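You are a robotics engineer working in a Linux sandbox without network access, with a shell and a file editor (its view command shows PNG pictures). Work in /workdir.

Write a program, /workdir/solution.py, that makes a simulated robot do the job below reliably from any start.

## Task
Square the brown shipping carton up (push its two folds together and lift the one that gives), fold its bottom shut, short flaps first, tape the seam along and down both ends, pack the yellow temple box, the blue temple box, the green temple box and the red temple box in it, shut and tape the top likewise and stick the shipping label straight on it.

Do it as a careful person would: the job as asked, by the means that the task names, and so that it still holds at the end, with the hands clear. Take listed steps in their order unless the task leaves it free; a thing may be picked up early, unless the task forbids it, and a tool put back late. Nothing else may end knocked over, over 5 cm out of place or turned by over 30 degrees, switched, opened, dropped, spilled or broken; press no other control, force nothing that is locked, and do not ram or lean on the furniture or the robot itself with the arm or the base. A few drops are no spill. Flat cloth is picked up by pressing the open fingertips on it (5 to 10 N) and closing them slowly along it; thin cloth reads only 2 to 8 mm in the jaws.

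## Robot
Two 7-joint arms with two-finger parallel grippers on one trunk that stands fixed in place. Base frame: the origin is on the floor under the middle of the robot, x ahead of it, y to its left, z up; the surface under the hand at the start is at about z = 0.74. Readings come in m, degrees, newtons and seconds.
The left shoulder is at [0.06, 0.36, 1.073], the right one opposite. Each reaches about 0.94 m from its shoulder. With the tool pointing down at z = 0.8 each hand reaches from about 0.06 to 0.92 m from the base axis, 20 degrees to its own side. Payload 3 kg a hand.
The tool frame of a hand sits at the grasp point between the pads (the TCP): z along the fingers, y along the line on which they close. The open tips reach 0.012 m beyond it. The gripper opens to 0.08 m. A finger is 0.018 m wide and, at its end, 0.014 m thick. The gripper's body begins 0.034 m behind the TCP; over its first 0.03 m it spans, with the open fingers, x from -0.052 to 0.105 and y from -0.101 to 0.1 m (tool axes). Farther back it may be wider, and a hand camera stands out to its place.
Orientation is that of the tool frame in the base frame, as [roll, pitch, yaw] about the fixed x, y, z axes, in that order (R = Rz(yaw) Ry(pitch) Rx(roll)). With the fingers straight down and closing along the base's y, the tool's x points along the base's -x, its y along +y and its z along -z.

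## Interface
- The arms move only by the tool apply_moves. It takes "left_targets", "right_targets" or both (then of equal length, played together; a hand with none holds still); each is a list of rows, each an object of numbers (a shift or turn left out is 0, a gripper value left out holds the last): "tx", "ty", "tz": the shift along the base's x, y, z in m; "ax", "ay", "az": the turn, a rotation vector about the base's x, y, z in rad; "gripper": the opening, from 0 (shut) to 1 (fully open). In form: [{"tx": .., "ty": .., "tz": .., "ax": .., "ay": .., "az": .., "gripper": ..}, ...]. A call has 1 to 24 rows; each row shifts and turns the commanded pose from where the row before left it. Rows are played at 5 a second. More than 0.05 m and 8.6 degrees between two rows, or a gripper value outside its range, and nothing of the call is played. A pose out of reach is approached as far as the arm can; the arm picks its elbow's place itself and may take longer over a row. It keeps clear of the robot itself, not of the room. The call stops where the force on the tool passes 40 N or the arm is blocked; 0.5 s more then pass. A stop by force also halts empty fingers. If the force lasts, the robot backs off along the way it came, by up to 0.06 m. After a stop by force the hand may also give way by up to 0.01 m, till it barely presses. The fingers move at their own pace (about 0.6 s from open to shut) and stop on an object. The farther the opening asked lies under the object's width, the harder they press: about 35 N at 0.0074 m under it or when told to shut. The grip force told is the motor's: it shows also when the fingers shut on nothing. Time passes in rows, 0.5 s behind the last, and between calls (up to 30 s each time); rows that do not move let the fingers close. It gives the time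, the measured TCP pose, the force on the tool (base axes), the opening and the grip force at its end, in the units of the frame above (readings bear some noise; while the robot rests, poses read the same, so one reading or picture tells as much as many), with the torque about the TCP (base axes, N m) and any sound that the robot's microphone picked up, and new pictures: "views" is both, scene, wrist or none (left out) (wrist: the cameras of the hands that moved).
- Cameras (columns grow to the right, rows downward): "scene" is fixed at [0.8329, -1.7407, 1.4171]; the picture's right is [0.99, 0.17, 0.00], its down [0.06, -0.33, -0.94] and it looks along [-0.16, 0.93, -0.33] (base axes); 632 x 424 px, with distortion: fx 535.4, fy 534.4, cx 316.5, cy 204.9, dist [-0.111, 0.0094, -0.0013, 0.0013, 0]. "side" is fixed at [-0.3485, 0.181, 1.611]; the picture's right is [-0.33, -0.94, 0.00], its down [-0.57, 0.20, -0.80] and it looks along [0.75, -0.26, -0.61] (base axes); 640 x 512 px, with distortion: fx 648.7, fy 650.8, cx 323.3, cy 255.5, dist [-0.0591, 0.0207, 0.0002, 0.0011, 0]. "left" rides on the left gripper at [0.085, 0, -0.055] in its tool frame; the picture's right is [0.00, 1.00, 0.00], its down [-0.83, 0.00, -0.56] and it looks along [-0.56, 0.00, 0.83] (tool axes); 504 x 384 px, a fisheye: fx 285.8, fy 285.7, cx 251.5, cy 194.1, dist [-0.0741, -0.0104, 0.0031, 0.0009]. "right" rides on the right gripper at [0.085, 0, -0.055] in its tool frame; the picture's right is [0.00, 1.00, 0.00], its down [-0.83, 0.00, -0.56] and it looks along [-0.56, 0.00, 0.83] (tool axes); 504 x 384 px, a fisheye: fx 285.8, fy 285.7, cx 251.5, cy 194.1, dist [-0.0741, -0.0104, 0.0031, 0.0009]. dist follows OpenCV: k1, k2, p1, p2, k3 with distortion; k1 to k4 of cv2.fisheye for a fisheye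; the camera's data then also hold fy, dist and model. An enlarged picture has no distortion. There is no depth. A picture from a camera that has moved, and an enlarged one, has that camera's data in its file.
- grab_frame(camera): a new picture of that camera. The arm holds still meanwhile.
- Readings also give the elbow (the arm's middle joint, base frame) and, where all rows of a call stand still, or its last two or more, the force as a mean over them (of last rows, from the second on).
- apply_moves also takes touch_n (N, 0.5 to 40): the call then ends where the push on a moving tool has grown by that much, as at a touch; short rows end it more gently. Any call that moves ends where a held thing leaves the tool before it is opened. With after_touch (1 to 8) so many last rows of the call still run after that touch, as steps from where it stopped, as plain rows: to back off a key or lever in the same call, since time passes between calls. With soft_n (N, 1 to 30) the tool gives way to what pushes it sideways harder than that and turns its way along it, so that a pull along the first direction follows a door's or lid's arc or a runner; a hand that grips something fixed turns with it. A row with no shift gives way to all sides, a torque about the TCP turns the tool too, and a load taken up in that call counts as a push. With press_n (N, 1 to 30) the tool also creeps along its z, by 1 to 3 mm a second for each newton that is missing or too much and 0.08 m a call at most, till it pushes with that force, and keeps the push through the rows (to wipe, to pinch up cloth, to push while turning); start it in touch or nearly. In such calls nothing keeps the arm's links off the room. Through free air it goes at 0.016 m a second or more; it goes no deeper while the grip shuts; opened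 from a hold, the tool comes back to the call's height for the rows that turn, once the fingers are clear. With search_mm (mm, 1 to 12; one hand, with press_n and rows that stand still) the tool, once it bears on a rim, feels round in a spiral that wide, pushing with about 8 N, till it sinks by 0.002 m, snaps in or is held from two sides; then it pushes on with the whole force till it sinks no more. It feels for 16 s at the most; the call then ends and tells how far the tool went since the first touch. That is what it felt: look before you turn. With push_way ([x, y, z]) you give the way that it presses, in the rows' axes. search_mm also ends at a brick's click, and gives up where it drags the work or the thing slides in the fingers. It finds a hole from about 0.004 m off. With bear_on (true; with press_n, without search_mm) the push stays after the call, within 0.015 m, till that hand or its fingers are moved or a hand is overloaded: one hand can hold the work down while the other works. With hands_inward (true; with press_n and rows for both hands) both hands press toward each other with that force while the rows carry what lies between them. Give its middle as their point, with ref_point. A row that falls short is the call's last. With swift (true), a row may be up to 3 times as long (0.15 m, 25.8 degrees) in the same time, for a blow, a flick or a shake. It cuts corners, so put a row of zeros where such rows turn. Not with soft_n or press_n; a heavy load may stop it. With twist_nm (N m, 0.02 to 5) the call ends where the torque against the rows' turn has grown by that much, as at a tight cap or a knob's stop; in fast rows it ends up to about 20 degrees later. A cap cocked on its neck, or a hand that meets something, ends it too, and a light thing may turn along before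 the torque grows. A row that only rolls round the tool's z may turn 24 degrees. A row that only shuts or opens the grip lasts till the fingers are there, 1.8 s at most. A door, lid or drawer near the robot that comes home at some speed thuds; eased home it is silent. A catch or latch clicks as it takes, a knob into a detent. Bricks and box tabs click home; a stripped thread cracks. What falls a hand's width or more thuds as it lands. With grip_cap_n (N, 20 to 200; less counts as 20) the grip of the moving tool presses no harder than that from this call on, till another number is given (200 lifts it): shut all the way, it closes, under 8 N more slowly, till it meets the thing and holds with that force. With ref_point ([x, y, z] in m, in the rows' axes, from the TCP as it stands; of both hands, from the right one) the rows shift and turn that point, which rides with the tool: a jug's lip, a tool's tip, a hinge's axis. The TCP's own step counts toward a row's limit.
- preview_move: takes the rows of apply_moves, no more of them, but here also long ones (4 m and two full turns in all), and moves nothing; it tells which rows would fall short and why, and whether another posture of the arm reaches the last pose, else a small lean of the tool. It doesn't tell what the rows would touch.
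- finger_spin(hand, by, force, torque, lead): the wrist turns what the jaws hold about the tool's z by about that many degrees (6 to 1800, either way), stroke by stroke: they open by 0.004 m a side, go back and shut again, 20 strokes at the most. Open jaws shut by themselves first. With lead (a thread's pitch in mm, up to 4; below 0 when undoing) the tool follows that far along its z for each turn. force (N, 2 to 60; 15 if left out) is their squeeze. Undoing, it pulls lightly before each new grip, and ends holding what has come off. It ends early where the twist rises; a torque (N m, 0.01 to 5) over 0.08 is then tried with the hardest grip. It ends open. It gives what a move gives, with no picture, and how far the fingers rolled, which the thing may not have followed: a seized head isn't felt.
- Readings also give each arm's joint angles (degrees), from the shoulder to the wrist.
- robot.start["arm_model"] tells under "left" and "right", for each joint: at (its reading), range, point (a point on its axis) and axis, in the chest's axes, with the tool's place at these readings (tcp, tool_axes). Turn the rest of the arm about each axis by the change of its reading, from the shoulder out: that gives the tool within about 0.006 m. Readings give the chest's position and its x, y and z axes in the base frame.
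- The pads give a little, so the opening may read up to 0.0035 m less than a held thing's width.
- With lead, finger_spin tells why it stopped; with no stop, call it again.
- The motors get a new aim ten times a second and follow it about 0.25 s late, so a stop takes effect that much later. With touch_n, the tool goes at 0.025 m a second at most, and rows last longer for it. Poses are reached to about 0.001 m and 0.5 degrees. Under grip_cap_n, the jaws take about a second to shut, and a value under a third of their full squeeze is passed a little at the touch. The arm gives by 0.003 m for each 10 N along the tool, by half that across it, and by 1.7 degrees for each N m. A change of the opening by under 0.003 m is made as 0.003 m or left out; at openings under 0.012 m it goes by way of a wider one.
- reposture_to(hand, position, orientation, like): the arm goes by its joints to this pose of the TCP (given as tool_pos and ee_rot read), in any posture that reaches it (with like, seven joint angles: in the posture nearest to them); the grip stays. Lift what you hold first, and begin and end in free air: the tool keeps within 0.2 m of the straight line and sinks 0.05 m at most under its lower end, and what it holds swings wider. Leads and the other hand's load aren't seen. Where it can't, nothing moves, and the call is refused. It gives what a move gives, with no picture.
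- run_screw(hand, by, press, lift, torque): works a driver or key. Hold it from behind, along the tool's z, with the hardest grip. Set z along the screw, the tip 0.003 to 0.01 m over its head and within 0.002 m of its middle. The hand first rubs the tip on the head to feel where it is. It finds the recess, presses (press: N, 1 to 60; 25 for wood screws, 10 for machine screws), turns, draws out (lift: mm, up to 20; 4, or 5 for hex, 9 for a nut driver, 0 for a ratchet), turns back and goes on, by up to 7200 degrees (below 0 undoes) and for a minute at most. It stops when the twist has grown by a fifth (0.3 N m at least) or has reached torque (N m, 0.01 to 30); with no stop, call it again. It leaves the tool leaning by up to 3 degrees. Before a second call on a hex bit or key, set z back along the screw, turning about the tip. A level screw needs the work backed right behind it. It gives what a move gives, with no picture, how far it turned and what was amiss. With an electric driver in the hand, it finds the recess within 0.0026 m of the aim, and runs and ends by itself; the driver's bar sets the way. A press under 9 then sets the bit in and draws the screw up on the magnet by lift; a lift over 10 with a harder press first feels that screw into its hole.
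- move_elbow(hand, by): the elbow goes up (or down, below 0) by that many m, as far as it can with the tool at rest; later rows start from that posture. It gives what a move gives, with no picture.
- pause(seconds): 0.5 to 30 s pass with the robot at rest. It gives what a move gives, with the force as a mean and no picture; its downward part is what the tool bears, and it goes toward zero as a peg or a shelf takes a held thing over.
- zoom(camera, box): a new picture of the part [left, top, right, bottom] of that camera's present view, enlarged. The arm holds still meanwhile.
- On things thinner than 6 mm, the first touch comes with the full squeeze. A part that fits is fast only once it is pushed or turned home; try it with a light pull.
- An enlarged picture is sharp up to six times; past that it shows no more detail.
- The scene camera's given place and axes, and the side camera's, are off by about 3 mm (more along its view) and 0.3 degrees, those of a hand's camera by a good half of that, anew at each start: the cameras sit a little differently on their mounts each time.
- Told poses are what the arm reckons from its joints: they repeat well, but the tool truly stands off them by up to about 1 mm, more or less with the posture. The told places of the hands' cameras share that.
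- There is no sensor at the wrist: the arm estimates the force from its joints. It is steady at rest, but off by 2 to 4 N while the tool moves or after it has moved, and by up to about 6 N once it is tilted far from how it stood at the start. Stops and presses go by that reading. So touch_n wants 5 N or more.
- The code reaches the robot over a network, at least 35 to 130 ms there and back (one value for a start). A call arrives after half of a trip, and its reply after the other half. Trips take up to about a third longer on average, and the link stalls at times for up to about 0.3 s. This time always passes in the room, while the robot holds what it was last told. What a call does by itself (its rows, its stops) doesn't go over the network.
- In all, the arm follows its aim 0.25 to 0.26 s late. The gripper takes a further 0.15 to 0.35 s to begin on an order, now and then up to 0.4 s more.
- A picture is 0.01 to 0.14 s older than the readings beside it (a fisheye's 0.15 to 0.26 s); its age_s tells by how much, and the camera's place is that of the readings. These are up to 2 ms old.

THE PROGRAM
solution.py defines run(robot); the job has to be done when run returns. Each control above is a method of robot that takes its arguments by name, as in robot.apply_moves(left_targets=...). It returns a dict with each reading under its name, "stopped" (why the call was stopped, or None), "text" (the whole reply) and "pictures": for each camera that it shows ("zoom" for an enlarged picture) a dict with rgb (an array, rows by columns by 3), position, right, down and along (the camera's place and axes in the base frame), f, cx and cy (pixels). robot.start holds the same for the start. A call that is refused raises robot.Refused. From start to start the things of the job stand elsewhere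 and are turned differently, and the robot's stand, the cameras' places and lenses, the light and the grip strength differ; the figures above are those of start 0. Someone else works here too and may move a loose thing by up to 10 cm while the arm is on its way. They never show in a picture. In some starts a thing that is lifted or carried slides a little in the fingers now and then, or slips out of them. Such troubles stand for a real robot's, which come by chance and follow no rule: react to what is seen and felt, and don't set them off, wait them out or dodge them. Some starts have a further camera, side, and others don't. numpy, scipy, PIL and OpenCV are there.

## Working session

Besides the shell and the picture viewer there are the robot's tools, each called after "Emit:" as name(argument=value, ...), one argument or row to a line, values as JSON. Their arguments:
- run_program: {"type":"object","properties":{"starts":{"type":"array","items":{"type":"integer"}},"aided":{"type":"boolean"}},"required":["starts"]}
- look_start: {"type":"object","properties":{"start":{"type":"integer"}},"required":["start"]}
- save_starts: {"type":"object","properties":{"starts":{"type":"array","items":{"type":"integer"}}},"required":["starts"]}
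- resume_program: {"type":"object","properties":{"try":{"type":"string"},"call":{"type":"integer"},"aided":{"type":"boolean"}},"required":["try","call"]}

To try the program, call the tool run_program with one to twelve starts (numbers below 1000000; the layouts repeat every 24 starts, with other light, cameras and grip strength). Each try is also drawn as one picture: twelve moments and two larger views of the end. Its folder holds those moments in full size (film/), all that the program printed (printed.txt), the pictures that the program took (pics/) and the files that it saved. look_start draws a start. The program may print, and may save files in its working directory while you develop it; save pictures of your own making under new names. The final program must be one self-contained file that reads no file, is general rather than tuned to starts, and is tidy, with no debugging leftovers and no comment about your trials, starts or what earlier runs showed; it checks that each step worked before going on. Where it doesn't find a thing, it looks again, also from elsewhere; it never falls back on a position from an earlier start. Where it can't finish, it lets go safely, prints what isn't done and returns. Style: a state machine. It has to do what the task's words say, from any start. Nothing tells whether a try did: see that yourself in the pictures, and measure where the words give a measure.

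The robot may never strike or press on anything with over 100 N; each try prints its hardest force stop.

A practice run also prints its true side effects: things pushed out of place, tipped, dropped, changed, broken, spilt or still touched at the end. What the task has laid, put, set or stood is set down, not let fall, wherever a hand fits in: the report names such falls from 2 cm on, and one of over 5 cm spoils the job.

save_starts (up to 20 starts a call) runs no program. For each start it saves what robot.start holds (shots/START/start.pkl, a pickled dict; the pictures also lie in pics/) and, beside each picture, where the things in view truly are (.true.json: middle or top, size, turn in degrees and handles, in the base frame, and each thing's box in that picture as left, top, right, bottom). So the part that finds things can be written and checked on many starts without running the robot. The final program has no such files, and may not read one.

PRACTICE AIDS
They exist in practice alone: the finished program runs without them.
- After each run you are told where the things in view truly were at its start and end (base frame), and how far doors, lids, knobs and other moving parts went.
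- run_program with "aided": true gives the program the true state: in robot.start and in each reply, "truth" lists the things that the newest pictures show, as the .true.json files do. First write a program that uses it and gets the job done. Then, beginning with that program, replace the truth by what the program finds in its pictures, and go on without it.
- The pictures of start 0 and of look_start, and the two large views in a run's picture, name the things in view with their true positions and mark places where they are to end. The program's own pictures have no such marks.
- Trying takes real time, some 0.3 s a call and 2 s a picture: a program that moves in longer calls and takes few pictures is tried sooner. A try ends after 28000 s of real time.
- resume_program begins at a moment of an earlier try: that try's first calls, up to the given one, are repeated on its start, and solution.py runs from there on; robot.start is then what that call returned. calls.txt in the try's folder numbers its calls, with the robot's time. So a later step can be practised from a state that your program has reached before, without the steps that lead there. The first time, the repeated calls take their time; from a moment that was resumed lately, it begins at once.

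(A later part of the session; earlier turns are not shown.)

```bash
cd /workdir; cat src/60_tape.py; cat dev/tail.py; cat dev/exp.py
```

```text
    # ---- taping

    def see_gun(self):
        """Find the lying tape gun, from further places if need be."""
        for yaw, pitch, distance in ((-5, 20, 0.36), (20, 15, 0.42), (-25, 25, 0.46)):
            view = looking_at(self.gun(GUN_MIDDLE), distance, aim(yaw, pitch))
            self.arms.fly(right=within_reach("right", view), jaws={"right": STROKE}, rest=1)
            found = find_gun(self.arms.shot("right"), self.gun(GUN_MIDDLE), 0.35)
            if found:
                self.gun = found
                return found
        raise Trouble("the tape gun can't be seen")

    def swing_gun(self, angle):
        """Turn the lying gun about its roll, with one finger at the end of its handle: the far
        finger of the open hand pulls (angle below 0), the shut fingers push."""
        arms, gun, pull = self.arms, self.gun, angle < 0
        farthest = gun if pull else gun.at(*GUN_PIVOT, rot(Z, angle), GUN_PIVOT)

        def touching(turn, yaw, gap=0.0):
            place = gun.at(*GUN_PIVOT, rot(Z, turn), GUN_PIVOT)(-0.046, (0.013 + gap) * np.sign(angle), 0.004)
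            return Pose(place + rot(Z, yaw) @ Y * (STROKE / 2 if pull else FINGER), aim(yaw, 40))

        yaws = farthest.yaw - np.arange(20, 41, 4)
        yaw = next((y for y in yaws if slack("right", touching(max(angle, 0), y, 0.007)) > 0.006), yaws[-1])
        start = touching(0, yaw, 0.007 if pull else 0.012)
        arms.fly(right=within_reach("right", start.moved(Z * 0.07)), jaws={"right": STROKE * pull}, rest=2)
        arms.move(right=start, step=0.015)
        arms.move(right=[touching(turn, yaw) for turn in np.linspace(0, angle, 6)], step=0.012)
        end = touching(angle, yaw, 0.008)
        arms.fly(right=[end, end.moved(Z * 0.07 - rot(Z, yaw) @ X * 0.02)], step=0.02)

    def take_gun(self):
        """Swing the gun's handle into reach, grip it behind the roll and lift it."""
        arms = self.arms

        def can_take(gun, margin):
            return (slack("right", gun @ GUN_GRIP) > margin
                    and wrap(gun.yaw - bearing(gun.p - SHOULDER["right"])) < 48 - 400 * margin)

        for _ in range(3):
            gun = self.see_gun()
            if can_take(gun, 0.003):
                break
            self.swing_gun(next((a for a in range(-6, -46, -2)
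                                 if can_take(gun.at(*GUN_PIVOT, rot(Z, a), GUN_PIVOT), 0.012)), -45))
        else:
            raise Trouble("the tape gun is out of reach")
        grip = gun @ GUN_GRIP
        arms.reposture("right", grip.moved(Z * 0.09), TAKING_GUN)
        found = find_gun(arms.shot("right", BODY_ROW), gun(GUN_MIDDLE), 0.25)
        require(found and np.linalg.norm(found.p - gun.p) < 0.015, "the tape gun is not where it was")
        self.gun = gun = found
        grip = gun @ GUN_GRIP
        arms.move(right=[grip.moved(Z * 0.03), grip], jaws={"right": 0.05}, step=0.015)
        arms.grip(right=0)
        arms.move(right=[grip.moved(Z * 0.02), grip.moved(Z * 0.1 - gun.R[:, 0] * 0.02)], step=0.015, rest=1)
        self.see_gun_in_hand()
        return "bring_gun"

    def see_gun_in_hand(self):
        """Measure how the gun sits in the jaws: it may slide and tilt between the pads."""
        require(0.018 < self.arms.opening("right") < 0.03, "the tape gun is not in the jaws")
        shot = self.arms.shot("right", BODY_ROW)
        ideal, pads = self.arms.pose("right") @ GUN_GRIP.inverse(), GUN_GRIP.p

        def seat(q):
            return ideal.at(*(pads + q[:3]), rot(Y, q[3]) @ rot(Z, q[4]), pads)

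        view = View(shot, ideal(0.095, 0.015, 0.02), 0.07)
        found, score = fit([(view, view.evidence("red"))], lambda q: gun_red_shapes(seat(q)), np.zeros(5),
                           (0.007, 0.001, 0.003, 3, 1), pull=vec(0, 30, 30, 0, 30), rounds=30)
        require(score > 0.35, "the tape gun sits badly in the jaws")
        self.grip = seat(found * (1, 0, 1, 1, 0)).inverse() @ self.arms.pose("right")

    def rolling(self, x, z, swing):
        """The right hand's pose for the gun's roller at x, z in the plane of the seam, with the
        gun's head swung to the right from straight down."""
        R = np.column_stack([vec(sin(swing), 0, -cos(swing)), vec(cos(swing), 0, sin(swing)), -Y])
        return self.carton.pose.at(x, 0, z, R, ROLLER) @ self.grip

    def carrying_gun(self):
        """Poses and postures from the gun's place to the carton's right end; the elbow swings over."""
        at = self.carton.pose.at
        return [(at(0.27, -0.04, 0.28, rot(Z, 100) @ GUN_GRIP.R), (30, 35, -55, 95, 70, 55, 95)),
                (at(0.24, -0.08, 0.33, rot(Z, 125) @ GUN_GRIP.R), (-15, 10, 0, 105, 35, 55, 85)),
                (at(0.24, -0.08, 0.33, rot(Z, 160) @ GUN_GRIP.R), (-65, 30, 60, 100, 0, 80, 70)),
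                (self.rolling(0.16, 0.25, -60), (-80, 55, 80, 100, 25, 42, -30))]

    def bring_gun(self):
        for pose, like in self.carrying_gun():
            self.arms.reposture("right", pose, like)
        return "tape_right_end"

    def on_seam(self, station, lift=0.0):
        """The hand's pose at a station of the tape's way: its length from the middle of the seam
        (to the right), how far the board there faces right from up, and the gun's swing."""
        length, facing, swing = station
        out = ROLLER_RADIUS + lift
        return self.rolling(np.clip(length, -END, END) + out * sin(facing),
                            self.carton.top - max(abs(length) - END, 0) + out * cos(facing), swing)

    def bear_on(self, station):
        """Set the roller's aim so deep that the board holds the roller back by ROLLER_BITE."""
        arms, roller = self.arms, self.grip.local(ROLLER)
        outward = self.carton.pose.R @ vec(sin(station[1]), 0, cos(station[1]))
        for _ in range(8):
            missing = ROLLER_BITE - (arms.pose("right")(roller) - arms.target["right"](roller)) @ outward
            if abs(missing) < 0.0009:
                return
            self.depth += np.clip(missing, -0.004, 0.0028)
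            arms.move(right=self.on_seam(station, -self.depth), step=0.002)
        raise Trouble("the roller finds no firm board")

    def lay_tape(self, *stations, rips):
        """Roll from the first station through the others. The roll rips for each 2 cm that it
        pays out; a stretch that stays silent is rolled again."""
        arms, heard = self.arms, ""
        for _ in range(3):
            arms.listen()
            self.bear_on(stations[0])
            arms.move(right=[self.on_seam(station, -self.depth) for station in stations[1:]], step=0.004, turn=4)
            heard += arms.listen()
            if heard.count("rip") >= rips:
                return
            arms.move(right=[self.on_seam(station, 0.006) for station in stations[::-1]], step=0.01, rest=1)
            self.see_gun_in_hand()
            self.depth = 0.0
            arms.move(right=self.on_seam(stations[0]), step=0.003)
        raise Trouble("the tape does not stick")

    def tape_right_end(self):
        """Start the strip low on the right wall and roll it up over the edge."""
        arms, first = self.arms, (END + TAIL, 90, -58)
        arms.move(right=[self.on_seam((END, 90, -60), 0.025), self.on_seam(first, 0.02)], step=0.02, rest=1)
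        self.see_gun_in_hand()
        self.depth = 0.0
        arms.move(right=[self.on_seam(first, 0.007), self.on_seam(first)], step=0.004)
        self.lay_tape(first, (END + 0.03, 90, -64), (END + 0.002, 90, -64), rips=2)
        arms.move(right=self.on_seam((END, 65, -62), -0.6 * self.depth - 0.001), step=0.003)
        self.depth = 0.0025
        arms.move(right=[self.on_seam(station, -self.depth) for station in ((END, 35, -58), (END - 0.004, 0, -52))], step=0.003)
        self.lay_tape((END - 0.004, 0, -52), (0.1, 0, -38), (0.075, 0, -25), rips=1)
        return "tape_seam"

    def tape_seam(self):
        """Roll on to the left edge; the left hand lets go of the seam on the way."""
        arms = self.arms
        self.see_gun_in_hand()
        arms.move(right=self.on_seam((0.075, 0, -25), -self.depth), step=0.002)
        self.lay_tape((0.075, 0, -25), (0.05, 0, -12), rips=0)
        for _ in range(6):      # with the elbow low, the wrist turns over instead of bending back
            if arms.joints("right")[4] < -65:
                break
            arms.call("move_elbow", hand="right", by=-0.035)
        self.lay_tape((0.05, 0, -12), (0.03, 0, -5), rips=0)
        self.lay_tape((0.03, 0, -5), (-0.01, 0, 0), rips=1)
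        waiting = self.steadying(0.28, -0.12)
        arms.move(left=arms.target["left"].moved(Z * 0.04 - self.carton.pose.R[:, 0] * 0.02), step=0.015)
        arms.fly(left=waiting, jaws={"left": 0})
        arms.reposture("left", waiting, (35, 15, -5, 85, 35, 75, -155))
        self.lay_tape((-0.01, 0, 0), (-0.06, 0, 5), rips=2)
        self.lay_tape((-0.06, 0, 5), (0.01 - END, 0, 12), rips=2)
        return "tape_left_end"

    def steadying(self, height, shift=0.0):
        """The left hand's shut fingers on the far flap, with the arm over the tape gun."""
        return self.carton.pose.at(shift - 0.053, 0.074, self.carton.top + height, aim(-50, 30) @ rot(Z, 70), TIP)

    def tape_left_end(self):
        """Steady the carton, roll the strip down the left wall and tear it off."""
        arms, edge, last = self.arms, 0.01 - END, (-END - TAIL - 0.004, -90, 82)
        arms.move(right=[self.on_seam((edge, 0, swing), 0.006) for swing in (12, 30, 47, 65, 82)], step=0.02, rest=1)
        self.see_gun_in_hand()
        arms.move(left=[self.steadying(0.07), self.steadying(0.012)], step=0.025)
        arms.move(left=self.steadying(-0.004), step=0.004)
        self.depth = 0.002
        arms.move(right=[self.on_seam(station, -self.depth) for station in
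                         ((edge, 0, 82), (-END, 0, 82), (-END, -30, 82), (-END, -60, 82), (-END - 0.004, -90, 82))], step=0.003)
        self.lay_tape((-END - 0.004, -90, 82), last, rips=2)
        arms.move(right=self.on_seam(last, 0.02), step=0.01)
        arms.move(left=self.steadying(0.04), step=0.015)
        arms.fly(left=self.steadying(0.28, -0.12))
        arms.move(right=[self.rolling(-0.17, self.carton.top + 0.01, 65), self.rolling(-0.16, self.carton.top + 0.09, 35)], step=0.02)
        require("snap" in arms.listen(), "the tape did not tear off")
        return "return_gun"

    def return_gun(self):
        """Lay the gun down where it was taken."""
        arms, top = self.arms, self.carton.top
        arms.move(right=[self.rolling(0, top + 0.08, 10), self.rolling(0.15, 0.25, 2)], step=0.03)
        for pose, like in [(self.rolling(0.16, 0.25, -25), (-82, 62, 88, 110, -15, 22, -30))] + self.carrying_gun()[::-1]:
            arms.reposture("right", pose, like)
        arms.fly(left=PARKED["left"])
        self.see_gun_in_hand()
        down = self.gun @ self.grip
        arms.reposture("right", down.moved(Z * 0.09), TAKING_GUN)
        arms.move(right=[down.moved(Z * 0.02), down], step=0.01)
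        arms.grip(right=0.05)
        arms.fly(right=down.moved(Z * 0.1))
        return "label_carton" if self.carton.upright else "turn_over"


# ======== DEV ========
import pickle, os, glob, time, traceback, sys
np.set_printoptions(precision=3, suppress=True, linewidth=200)
_fit = fit; LOG = []
def fit(sights, model, *a, **k):
    r = _fit(sights, model, *a, **k); ims = []
    for v, w in sights:
        im = np.dstack([w * 100 + 128] * 3).astype(np.uint8); im[~v.shown] = (90, 60, 60)
        cs, _ = cv2.findContours(v.outline(model(r[0])), cv2.RETR_LIST, cv2.CHAIN_APPROX_NONE); cv2.drawContours(im, cs, -1, (0, 0, 255), 1)
        cv2.putText(im, f'{r[1]:.2f}', (5, 25), 0, 0.8, (0, 255, 255), 2); ims.append(im)
    LOG.append(r[1]); cv2.imwrite(f'fit_{D.n:03d}_{len(LOG):03d}.jpg', np.hstack(ims)); return r
class D: heard = ''; n = 0; truth = {}; job = None
class Proxy:
    def __init__(s, r): s._r = r; s.start = r.start; s.Refused = r.Refused
    def __getattr__(s, k):
        def f(**a):
            r = getattr(s._r, k)(**a); D.n += 1; D.heard += ' ' + (r.get('heard') or '')
            for t in r.get('truth') or []: D.truth[t['name'].replace('brown shipping ', '')] = dict(t, n=D.n)
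            D.log.write(f"{D.n} {k} t={r.get('t')} " + ' '.join(f"{h[0]}{mm(r[h + '_tool_pos'])} F{mm(r[h + '_ft_force'], 1)} w{r[h + '_width'] * 1000:.1f} q{mm(r[h + '_joint angles'], 1)}" for h in SHOULDER if h + '_width' in r and (h + '_targets' in a or a.get('hand') == h)) + f" {r.get('heard') or ''} {r.get('stopped') or ''}\n"); D.log.flush()
            return r
        return f
def mm(x, k=1000): return '[' + ' '.join(f'{a * k:.0f}' for a in x) + ']'
def joints():
    o = ''
    for n, t in sorted(D.truth.items()):
        if 'now' in t and abs(t['now']) > 1.5 and 'back wall' not in n and 'right wall' not in n and t['n'] >= D.n - 2:
            w = n.split()[1:]; o += {'back': 'K'}.get(w[0], w[0][0].upper()) + w[1][0] + f"{t['now']:.0f} "
    return o
def rep(tag='', hands=('left', 'right'), pic=None, jt=True):
    j = D.job; a = j.arms
    if pic: a.call('grab_frame', camera=pic)
    K = j.carton.pose if j.carton else j.flat or Pose()
    print(' ', D.n, tag, joints() if jt else '', ' '.join(f"{h[0]}{mm(K.local(a.pose(h).p))} F{mm(a.force(h) @ K.R, 1)} w{a.opening(h) * 1000:.0f} e{np.linalg.norm(a.pose(h).p - a.target[h].p) * 1000:.0f}" for h in hands), flush=True)
_see = Job.see_carton
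def see(s, *a, **k):
    old = s.carton
    try: return _see(s, *a, **k)
    finally:
        c = s.carton; o = f"  {D.n} see d{mm(old.pose.local(c.pose.p)[:2])} y{c.pose.yaw:.1f} sh{c.shear:.0f} fl{mm(c.flaps, 1)} s{LOG[-1]:.2f}"
        t = D.truth.get('carton')
        if t and t['n'] >= D.n - 2:
            b = vec(cos(c.shear), sin(c.shear), 0) * SHORT / 2 + Y * BOARD / 2; p = c.pose.local(t['centre'])
            o += f" err{mm((p - b * np.sign(p[1]))[:2])} {wrap(t['yaw'] - c.pose.yaw, 180):.1f} " + joints()
        print(o, flush=True)
Job.see_carton = see
_seel = Job.see_lying
def seel(s, *a, **k):
    old = s.flat
    try: return _seel(s, *a, **k)
    finally:
        t = D.truth.get('carton'); print(f"  {D.n} lying d{mm(old.local(s.flat.p)[:2])} sh{s.shear:.0f} s{LOG[-1]:.2f}", f"err{mm(s.flat.local(t['centre'])[:2])} {t['yaw'] - s.flat.yaw:.1f} " + joints() if t else '', flush=True)
Job.see_lying = seel
def dev_job(robot):
    D.log = open('log.txt', 'w'); robot = Proxy(robot); state = 'survey'
    if RESUME:
        D.n, state, d, ad = pickle.load(open(RESUME, 'rb'))
        def thaw(x):
            if isinstance(x, tuple) and len(x) == 3 and isinstance(x[0], str) and x[0] == 'obj':
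                o = object.__new__(globals()[x[1]]); o.__dict__.update(thaw(x[2])); return o
            return {k: thaw(v) for k, v in x.items()} if isinstance(x, dict) else [thaw(v) for v in x] if isinstance(x, list) else x
        robot.start = dict(robot.start, pictures={h: {'rgb': np.ones((384, 504, 3))} for h in SHOULDER})
        job = Job(robot); job.__dict__.update(thaw(d)); now = job.arms.now; job.arms.__dict__.update(thaw(ad)); job.arms.now.update(now)
    else: job = Job(robot)
    for h in SHOULDER:
        if np.linalg.norm(job.arms.pose(h).p - job.arms.target[h].p) > 0.02: job.arms.settle(h)
    D.job = job; return job, START or state
def save(job, state):
    def freeze(x):
        if isinstance(x, (Pose, Block, Carton)): return ('obj', type(x).__name__, freeze(x.__dict__))
        return {k: freeze(v) for k, v in x.items() if k not in ('pictures', 'truth')} if isinstance(x, dict) else [freeze(v) for v in x] if isinstance(x, list) else x
    pickle.dump((D.n, state, freeze({k: v for k, v in job.__dict__.items() if k != 'arms'}), freeze({k: v for k, v in job.arms.__dict__.items() if k != 'robot'})), open(f'st_{D.n:03d}_{state}.pkl', 'wb'))
def run(robot):
    job, state = dev_job(robot); t0 = time.time(); first = True
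    while state and hasattr(job, state) and (first or state != STOP):
        save(job, state); print(D.n, state, f"t={job.arms.now['t']:.0f} real={time.time() - t0:.0f}", flush=True); first = False
        try: state = getattr(job, state)()
        except Trouble as e:
            print(D.n, 'TROUBLE', str(e)[:300], [f'{f.name}:{f.lineno}' for f in traceback.extract_tb(sys.exc_info()[2])[1:]]); rep(); return
    save(job, state); print(D.n, 'end', state, f"real={time.time() - t0:.0f}")
def zoom_at(cam, P, half=60):
    sys.path.insert(0,'/workdir/dev'); import lib0
    a=D.job.arms; pic=a.call('grab_frame',camera=cam)['pictures'][cam] if cam not in D.__dict__ else getattr(D,cam); setattr(D,cam,pic) if cam in('scene','side') else None
    u,v=lib0.project(pic,P)[0]; H,W=pic['rgb'].shape[:2]; hv=half*H/W
    u=np.clip(u,half,W-half); v=np.clip(v,hv,H-hv); a.call('zoom',camera=cam,box=[int(u-half),int(v-hv),int(u+half),int(v+hv)])
_sg = Job.see_gun
def sg(s):
    g = _sg(s); t = D.truth.get('red tape gun'); h = s.gun_home
    print(f"  {D.n} gun y{g.yaw:.0f} moved{mm(g(GUN_MIDDLE) - h(GUN_MIDDLE))} slack{slack('right', g @ GUN_GRIP) * 1000:.0f} s{LOG[-1]:.2f}", f"err{mm(g.local(t['handles'][0]))} {t['yaw'] - g.yaw:.0f}" if t and t['n'] >= D.n - 1 else '', flush=True); return g
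Job.see_gun = sg
_sh = Job.see_gun_in_hand
def sh(s):
    try: _sh(s)
    finally:
        g = s.arms.pose('right') @ s.grip.inverse(); t = D.truth.get('red tape gun')
        print(f"  {D.n} inhand d{mm(s.grip.p - GUN_GRIP.p)} piv{np.degrees(turn_between(GUN_GRIP, s.grip)[1]):.1f} s{LOG[-1]:.2f} w{s.arms.opening('right') * 1000:.1f} grip{s.arms.now['right_gripper_force']:.0f}", f"err h{mm(g.local(t['handles'][0]))} c{mm(g.local(t['centre']) - GUN_MIDDLE)}" if t and t['n'] >= D.n - 1 else '', flush=True)
Job.see_gun_in_hand = sh
def cart():
    c = D.job.carton; t = D.truth.get('carton')
    if not t or t['n'] < D.n - 2: return ''
    b = Y * (SHORT + BOARD) / 2; p = c.pose.local(t['centre'])
    return f"cart{mm((p - b * np.sign(p[1]))[:2])} {wrap(t['yaw'] - c.pose.yaw, 180):.1f}"
_lt = Job.lay_tape
def lt(s, *st, rips):
    n = D.n; D.heard = ''
    try: return _lt(s, *st, rips=rips)
    finally:
        a = s.arms; K = s.carton.pose; r = s.grip.local(ROLLER)
        print(f"  {n}-{D.n} lay {st[-1][0]*1000:.0f} depth{s.depth*1000:.1f} lag{mm((a.pose('right')(r) - a.target['right'](r)) @ K.R, 10000)} w{a.opening('right')*1000:.1f} q{mm(a.joints('right'), 1)} Fl{mm(a.force('left') @ K.R, 1)} rips{D.heard.count('rip')} {'SNAP' * ('snap' in D.heard)}", flush=True)
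Job.lay_tape = lt
_rg = Job.return_gun
def rg(s):
    K = s.carton.pose; zoom_at('scene', K(-0.05, 0, 0.15), 80); zoom_at('side', K(0, 0, 0.17), 120); print(cart()); return _rg(s)
Job.return_gun = rg
```

```bash
cd /workdir; cat dev/plan.py dev/kin.py dev/lay.py dev/f1.py
```

```text
exec(open('/workdir/dev/vt.py').read())
import kin
fq=kin.fq
def M(h,p):
    Q=kin.iks(h,p.p,p.R); Q=Q[np.abs(Q[:,0])<110]
    return (kin.margin(Q).max(),Q[kin.margin(Q).argmax()]) if len(Q) else (-99,None)
def W(ps): return [(p.p,p.R) for p in ps]
def show_path(h,ps,q0=None,n=8):
    m,P=kin.best_path(h,W(ps),q0=q0)
    print(' best',round(m), P if isinstance(P,str) else ' '.join(fq(q) for q in P[np.linspace(0,len(P)-1,n).astype(int)])); return P
def trk(h,ps,q0,n=8):
    m,P=kin.track(h,W(ps),q0); print(' track',round(m),len(P),' '.join(fq(q) for q in P[np.linspace(0,len(P)-1,n).astype(int)]) if len(P) else ''); return P
def links(h,q):
    P=kin.chain(h,q)[0][0]; f=P[5]+(P[6]-P[5])*0.45; P=np.vstack([P[:6],f])
    return np.vstack([np.linspace(a,b,8) for a,b in zip(P[:-1],P[1:])])
def gap(ql,qr):
    from scipy.spatial.distance import cdist
    return cdist(links('left',ql),links('right',qr)).min()-0.13
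def swivel(h,Q):
    P=kin.chain(h,Q)[0]; S=P[:,0]; d=P[:,4]-S; d/=np.linalg.norm(d,axis=1)[:,None]; up=Z-d*d[:,2:]; up/=np.linalg.norm(up,axis=1)[:,None]
    e=P[:,2]-S; return np.degrees(np.arctan2((e*np.cross(d,up)).sum(1),(e*up).sum(1)))
def manifold(h,p,title):
    im=np.full((230,220,3),255,np.uint8); Q=kin.iks(h,p.p,p.R,n=1500); Q=Q[Q[:,1]>0]
    for x in(-50,0,50): cv2.line(im,(110+x,0),(110+x,230),(200,200,200))
    for y in(-90,0,90): cv2.line(im,(0,int(120-y*.6)),(220,int(120-y*.6)),(200,200,200))
    if len(Q):
        for s,q in zip(swivel(h,Q),Q):
            k=min(abs(q[5])/25,1); cv2.circle(im,(int(110+s),int(120-q[4]*.6)),2,(0,int(200*(1-k)),255) if q[5]>0 else (255,int(200*(1-k)),0),-1)
    cv2.putText(im,title,(2,12),0,0.4,(0,0,0)); cv2.rectangle(im,(0,0),(219,229),(0,0,0)); return im
def fk(h,q):
    P,R=kin.chain(h,q); return Pose(P[0,-1],R[0])
def near(h,p,like):
    Q=kin.iks(h,p.p,p.R); return Q[((Q-like)**2).sum(1).argmin()]
from scipy.spatial import cKDTree
_HS={}
def hand_pts(o):
    if o not in _HS: _HS[o]=np.vstack([b.skin(0.02) for i,b in enumerate(hand_blocks(Pose(),o))])
    return _HS[o]
def arm_pts(h,q):
    P=kin.chain(h,q)[0][0]; f=P[5]+(P[6]-P[5])*0.2; P=np.vstack([P[:6],f])
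    w,z,y=kin.wrist_axes(h,q); y=y*(1 if h=='right' else -1)
    return np.vstack([np.linspace(a,b,8) for a,b in zip(P[:-1],P[1:])]+[[w+y*0.035,w+y*0.07,w+y*0.06-z*0.06,w+y*0.05-z*0.12,w+y*0.04-z*0.18]])
GUNPTS=np.vstack([cylinder(Pose(),0.130,0.027,0.0535,0.027),cylinder(Pose(),0.235,-0.0325,0.012,0.028),Block(Pose(),(-0.06,-0.011,-0.016),(0.1,0.011,0.016)).skin(0.02),Block(Pose(),(0.16,-0.04,-0.028),(0.228,0.01,0.028)).skin(0.02)])
class Body:
    "an arm over several postures"
    def __init__(s,h,Q,o,extra=None):
        Q=np.atleast_2d(Q); s.a=np.vstack([arm_pts(h,q) for q in Q]); s.h=np.vstack([fk(h,q)(hand_pts(o)) for q in Q])
        s.ta,s.th=cKDTree(s.a),cKDTree(s.h); s.tg=cKDTree(np.vstack([fk(h,q)(extra) for q in Q])) if extra is not None else None
    def gap(s,b):
        return min(s.ta.query(b.a)[0].min()-0.12,s.ta.query(b.h)[0].min()-0.06,s.th.query(b.a)[0].min()-0.06,s.th.query(b.h)[0].min())
    def gungap(s,b): return min(s.tg.query(b.a)[0].min()-0.06,s.tg.query(b.h)[0].min())
    def room(s,edge):
        o=9
        for P,r in((s.a,0.06),(s.h,0)):
            t=T0.local(P); lim=np.where((t[:,0]>0.42)&(t[:,2]<0.36),edge+0.338+0.284*t[:,2],edge+0.49); o=min(o,(lim-t[:,1]).min()-r)
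        return o
from lib0 import *
LO=A(-164,-99,-164,6,-164,-33,-209); HI=A(164,99,164,174,164,179,119)
SH={'right':A(0.06,-0.36,1.073),'left':A(0.06,0.36,1.073)}
MIR=np.diag([1.,-1,1])
def Rzs(a):
    c,s=np.cos(a),np.sin(a); o,l=np.zeros_like(a),np.ones_like(a)
    return np.stack([c,-s,o,s,c,o,o,o,l],-1).reshape(a.shape+(3,3))
def Rys(a):
    c,s=np.cos(a),np.sin(a); o,l=np.zeros_like(a),np.ones_like(a)
    return np.stack([c,o,s,o,l,o,-s,o,c],-1).reshape(a.shape+(3,3))
def chain(h,q):
    "points: shoulder, upper, elbow, fore, wrist, o7, tcp; R"
    q=np.radians(np.atleast_2d(A(q))); R=Rzs(q[:,0])@Rys(q[:,1]); P=[np.zeros((len(q),3))]
    P.append(R@A(0,0,.316)); R=R@Rzs(q[:,2]); P.append(P[-1]+R@A(.0825,0,0)); R=R@Rys(q[:,3])
    P.append(P[-1]+R@A(-.0825,0,0.08)); P.append(P[-1]+R@A(0,0,.304)); R=R@Rzs(q[:,4])@Rys(q[:,5])
    P.append(P[-1]+R@A(-.088,0,0)); R=R@Rzs(q[:,6]); P.append(P[-1]+R@A(0,0,.207))
    P=np.stack(P,1)
    if h=='left': P=P@MIR; R=MIR@R@MIR
    return P+SH[h],R
def iks(h,p,R,n=330,flip=False):
    "all postures (degrees) within the joint ranges"
    d=A(p)-SH[h]
    if h=='left': d=MIR@d; R=MIR@R@MIR
    q7=np.radians(np.linspace(LO[6],HI[6],n)); R6=R@Rzs(-q7)
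    W=d-0.207*R[:,2]+0.088*R6[:,:,0]
    a,b=np.hypot(.0825,.316),np.hypot(.0825,.384)
    c=((W**2).sum(1)-a*a-b*b)/(2*a*b); ok=np.abs(c)<1
    q4=np.arccos(np.clip(c,-1,1))+np.arctan2(.0825,.316)+np.arctan2(.0825,.384)
    w4=Rys(-q4)@A(.0825,0,.316)+A(-.0825,0,.384)
    e=np.einsum('nji,nj->ni',R6,W); r=np.hypot(e[:,0],e[:,2]); ok&=np.abs(w4[:,2])<r
    out=[]
    for s in(1,-1):
        q6=-np.arctan2(e[:,0],e[:,2])+s*np.arccos(np.clip(w4[:,2]/r,-1,1))
        q5=np.arctan2(-e[:,1]*np.sign(w4[:,0]),(e[:,0]*np.cos(q6)+e[:,2]*np.sin(q6))*np.sign(w4[:,0]))
        R3=R6@Rys(-q6)@Rzs(-q5)@Rys(-q4)
        q2=np.arccos(np.clip(R3[:,2,2],-1,1)); q1=np.arctan2(R3[:,1,2],R3[:,0,2]); q3=np.arctan2(R3[:,2,1],-R3[:,2,0])
        for f in(0,1):
            Q=np.column_stack([q1+f*np.pi,q2*(1-2*f),q3+f*np.pi,q4,q5,q6,q7])
            Q[:,:6]=(Q[:,:6]+np.pi)%(2*np.pi)-np.pi
            Q=np.degrees(Q[ok]); out.append(Q[((Q>LO)&(Q<HI)).all(1)])
    return np.vstack(out)
def margin(Q):
    m=np.minimum(Q-LO,HI-Q); m[...,3]=np.minimum(m[...,3],Q[...,3]-45); return m.min(-1)
def dense(W,step=0.03,ang=6):
    out=[W[0]]
    for (p,R),(q,S) in zip(W[:-1],W[1:]):
        rv=Rot.from_matrix(S@R.T).as_rotvec(); k=int(max(1,np.ceil(np.linalg.norm(q-p)/step),np.ceil(np.degrees(np.linalg.norm(rv))/ang)))
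        out+=[(p+(q-p)*i/k,Rot.from_rotvec(rv*i/k).as_matrix()@R) for i in range(1,k+1)]
    return out
def best_path(h,W,jump=18,q0=None,score=None):
    "max-min joint margin along a path"
    D=dense(W); back=[]; QS=[]
    for k,(p,R) in enumerate(D):
        Q=iks(h,p,R); Q=Q[np.abs(Q[:,0])<110]
        if k==0 and q0 is not None and len(Q): Q=Q[[np.abs(Q-q0).sum(1).argmin()]]
        if not len(Q): return -1,f'unreachable {k}/{len(D)}'
        m=margin(Q) if score is None else score(Q,k/len(D))
        if k==0: v=m; c=np.zeros(len(Q))
        else:
            d=np.abs(Q[:,None]-QS[-1][None]).max(2)
            t=np.where(d<jump,np.minimum(v[None],m[:,None]),-99); cc=c[None]+d**2*1e-4
            i=(t-cc).argmax(1); r=np.arange(len(Q)); v=t[r,i]; c=cc[r,i]; back.append(i)
            if v.max()<-90: return -1,f'broken {k}/{len(D)}'
        QS.append(Q)
    i=(v-c).argmax(); m=v[i]; P=[QS[-1][i]]
    for k in range(len(D)-2,-1,-1): i=back[k][i]; P.append(QS[k][i])
    return m,A(P[::-1])
def track(h,W,q0):
    "nearest-posture tracking, like a local controller"
    q=A(q0); P=[]
    for p,R in dense(W,0.015,3):
        Q=iks(h,p,R,n=660)
        if not len(Q): return -1,A(P)
        d=((Q-q)**2).sum(1); i=d.argmin()
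        if P and d[i]>35**2: return -2,A(P)
        q=Q[i]; P.append(q)
    return margin(A(P)).min(),A(P)
def fq(q): return '['+' '.join(f'{x:.0f}' for x in q)+']'
def wrist_axes(h,q):
    "wrist centre, forearm direction, joint-6 axis (as in the unmirrored right arm)"
    P=chain(h,q)[0][0]; q=np.radians(np.atleast_2d(A(q))); R=(Rzs(q[:,0])@Rys(q[:,1])@Rzs(q[:,2])@Rys(q[:,3])@Rzs(q[:,4]))[0]
    if h=='left': R=MIR@R@MIR
    return P[4],R[:,2],R[:,1]
exec(open("/workdir/dev/plan.py").read())
LAY=pickle.load(open('/workdir/dev/lay.pkl','rb'))
def layout(s):
    tr=truth(s); L={}
    L['boxes']={c:box_block(on_table(*tr[c+' temple box']['centre'][:2],tr[c+' temple box']['yaw'])) for c in PACKING_ORDER if c+' temple box' in tr}
    t=tr.get('shipping label'); L['label']=on_table(*t['centre'][:2],t['yaw']+90,FEEDER_TOP) if t else None
    L['flat']=on_table(*LAY[s][0]) if s in LAY and LAY[s][0] else None; L['gun']=on_table(*LAY[s][1],GUN_HEIGHT) if LAY[s][1] else None
    L['tr']=tr; return L
exec(open("/workdir/dev/plan.py").read())
from scipy.spatial.transform import Rotation
def lathe(P,turn,tilt,lean=(42,50,10)):
    # P: pose of the axis' middle, x along it
    S=P.at(0,0,0,rot(X,turn)); edge=HEEL if tilt<0 else TOE
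    left=S.at(-END+0.004,0,-edge[0],aim(180,tilt-90),edge)
    R=rot(X,lean[1])@aim(180,90-lean[0])@rot(X,lean[2])
    return left,P.at(END-0.004,0,0,R,TOE)
if __name__=='__main__':
  P=Pose(); l,r=lathe(P,0,36); print(l.p,l.R,'\n',r.p,r.R)
  for edge,uc in((0.15,0.60),(0.05,0.625),(0.1,0.67)):
   K=T0.at(uc,edge+0.133,0.11,rot(Z,-15))
   for u2,y2 in((0.70,-15),(0.70,0),(0.76,-10)):
    A=T0.at(u2,edge+0.125,0.18,rot(Z,y2)); E=T0.at(u2,edge+0.125,0.083,rot(Z,y2)); print(edge,uc,u2,y2)
    for s in(1,-1):
        seq=[(K,0,36),(K.moved(Z*0.07),0,25),(A,0,12)]+[(A,s*t,12-t/7.5) for t in range(30,181,30)]+[(E,s*180,-22)]
        ps=[lathe(*a)[0] for a in seq]; Q=show_path('left',ps,n=4)
        if not isinstance(Q,str): Q=trk('left',ps,Q[0],4)
    print('   right slack',[(f,[round(slack('right',lathe(p,0,0,(42,f,10))[1])*1000) for p in(K,A,E)]) for f in(30,50,70)])
```

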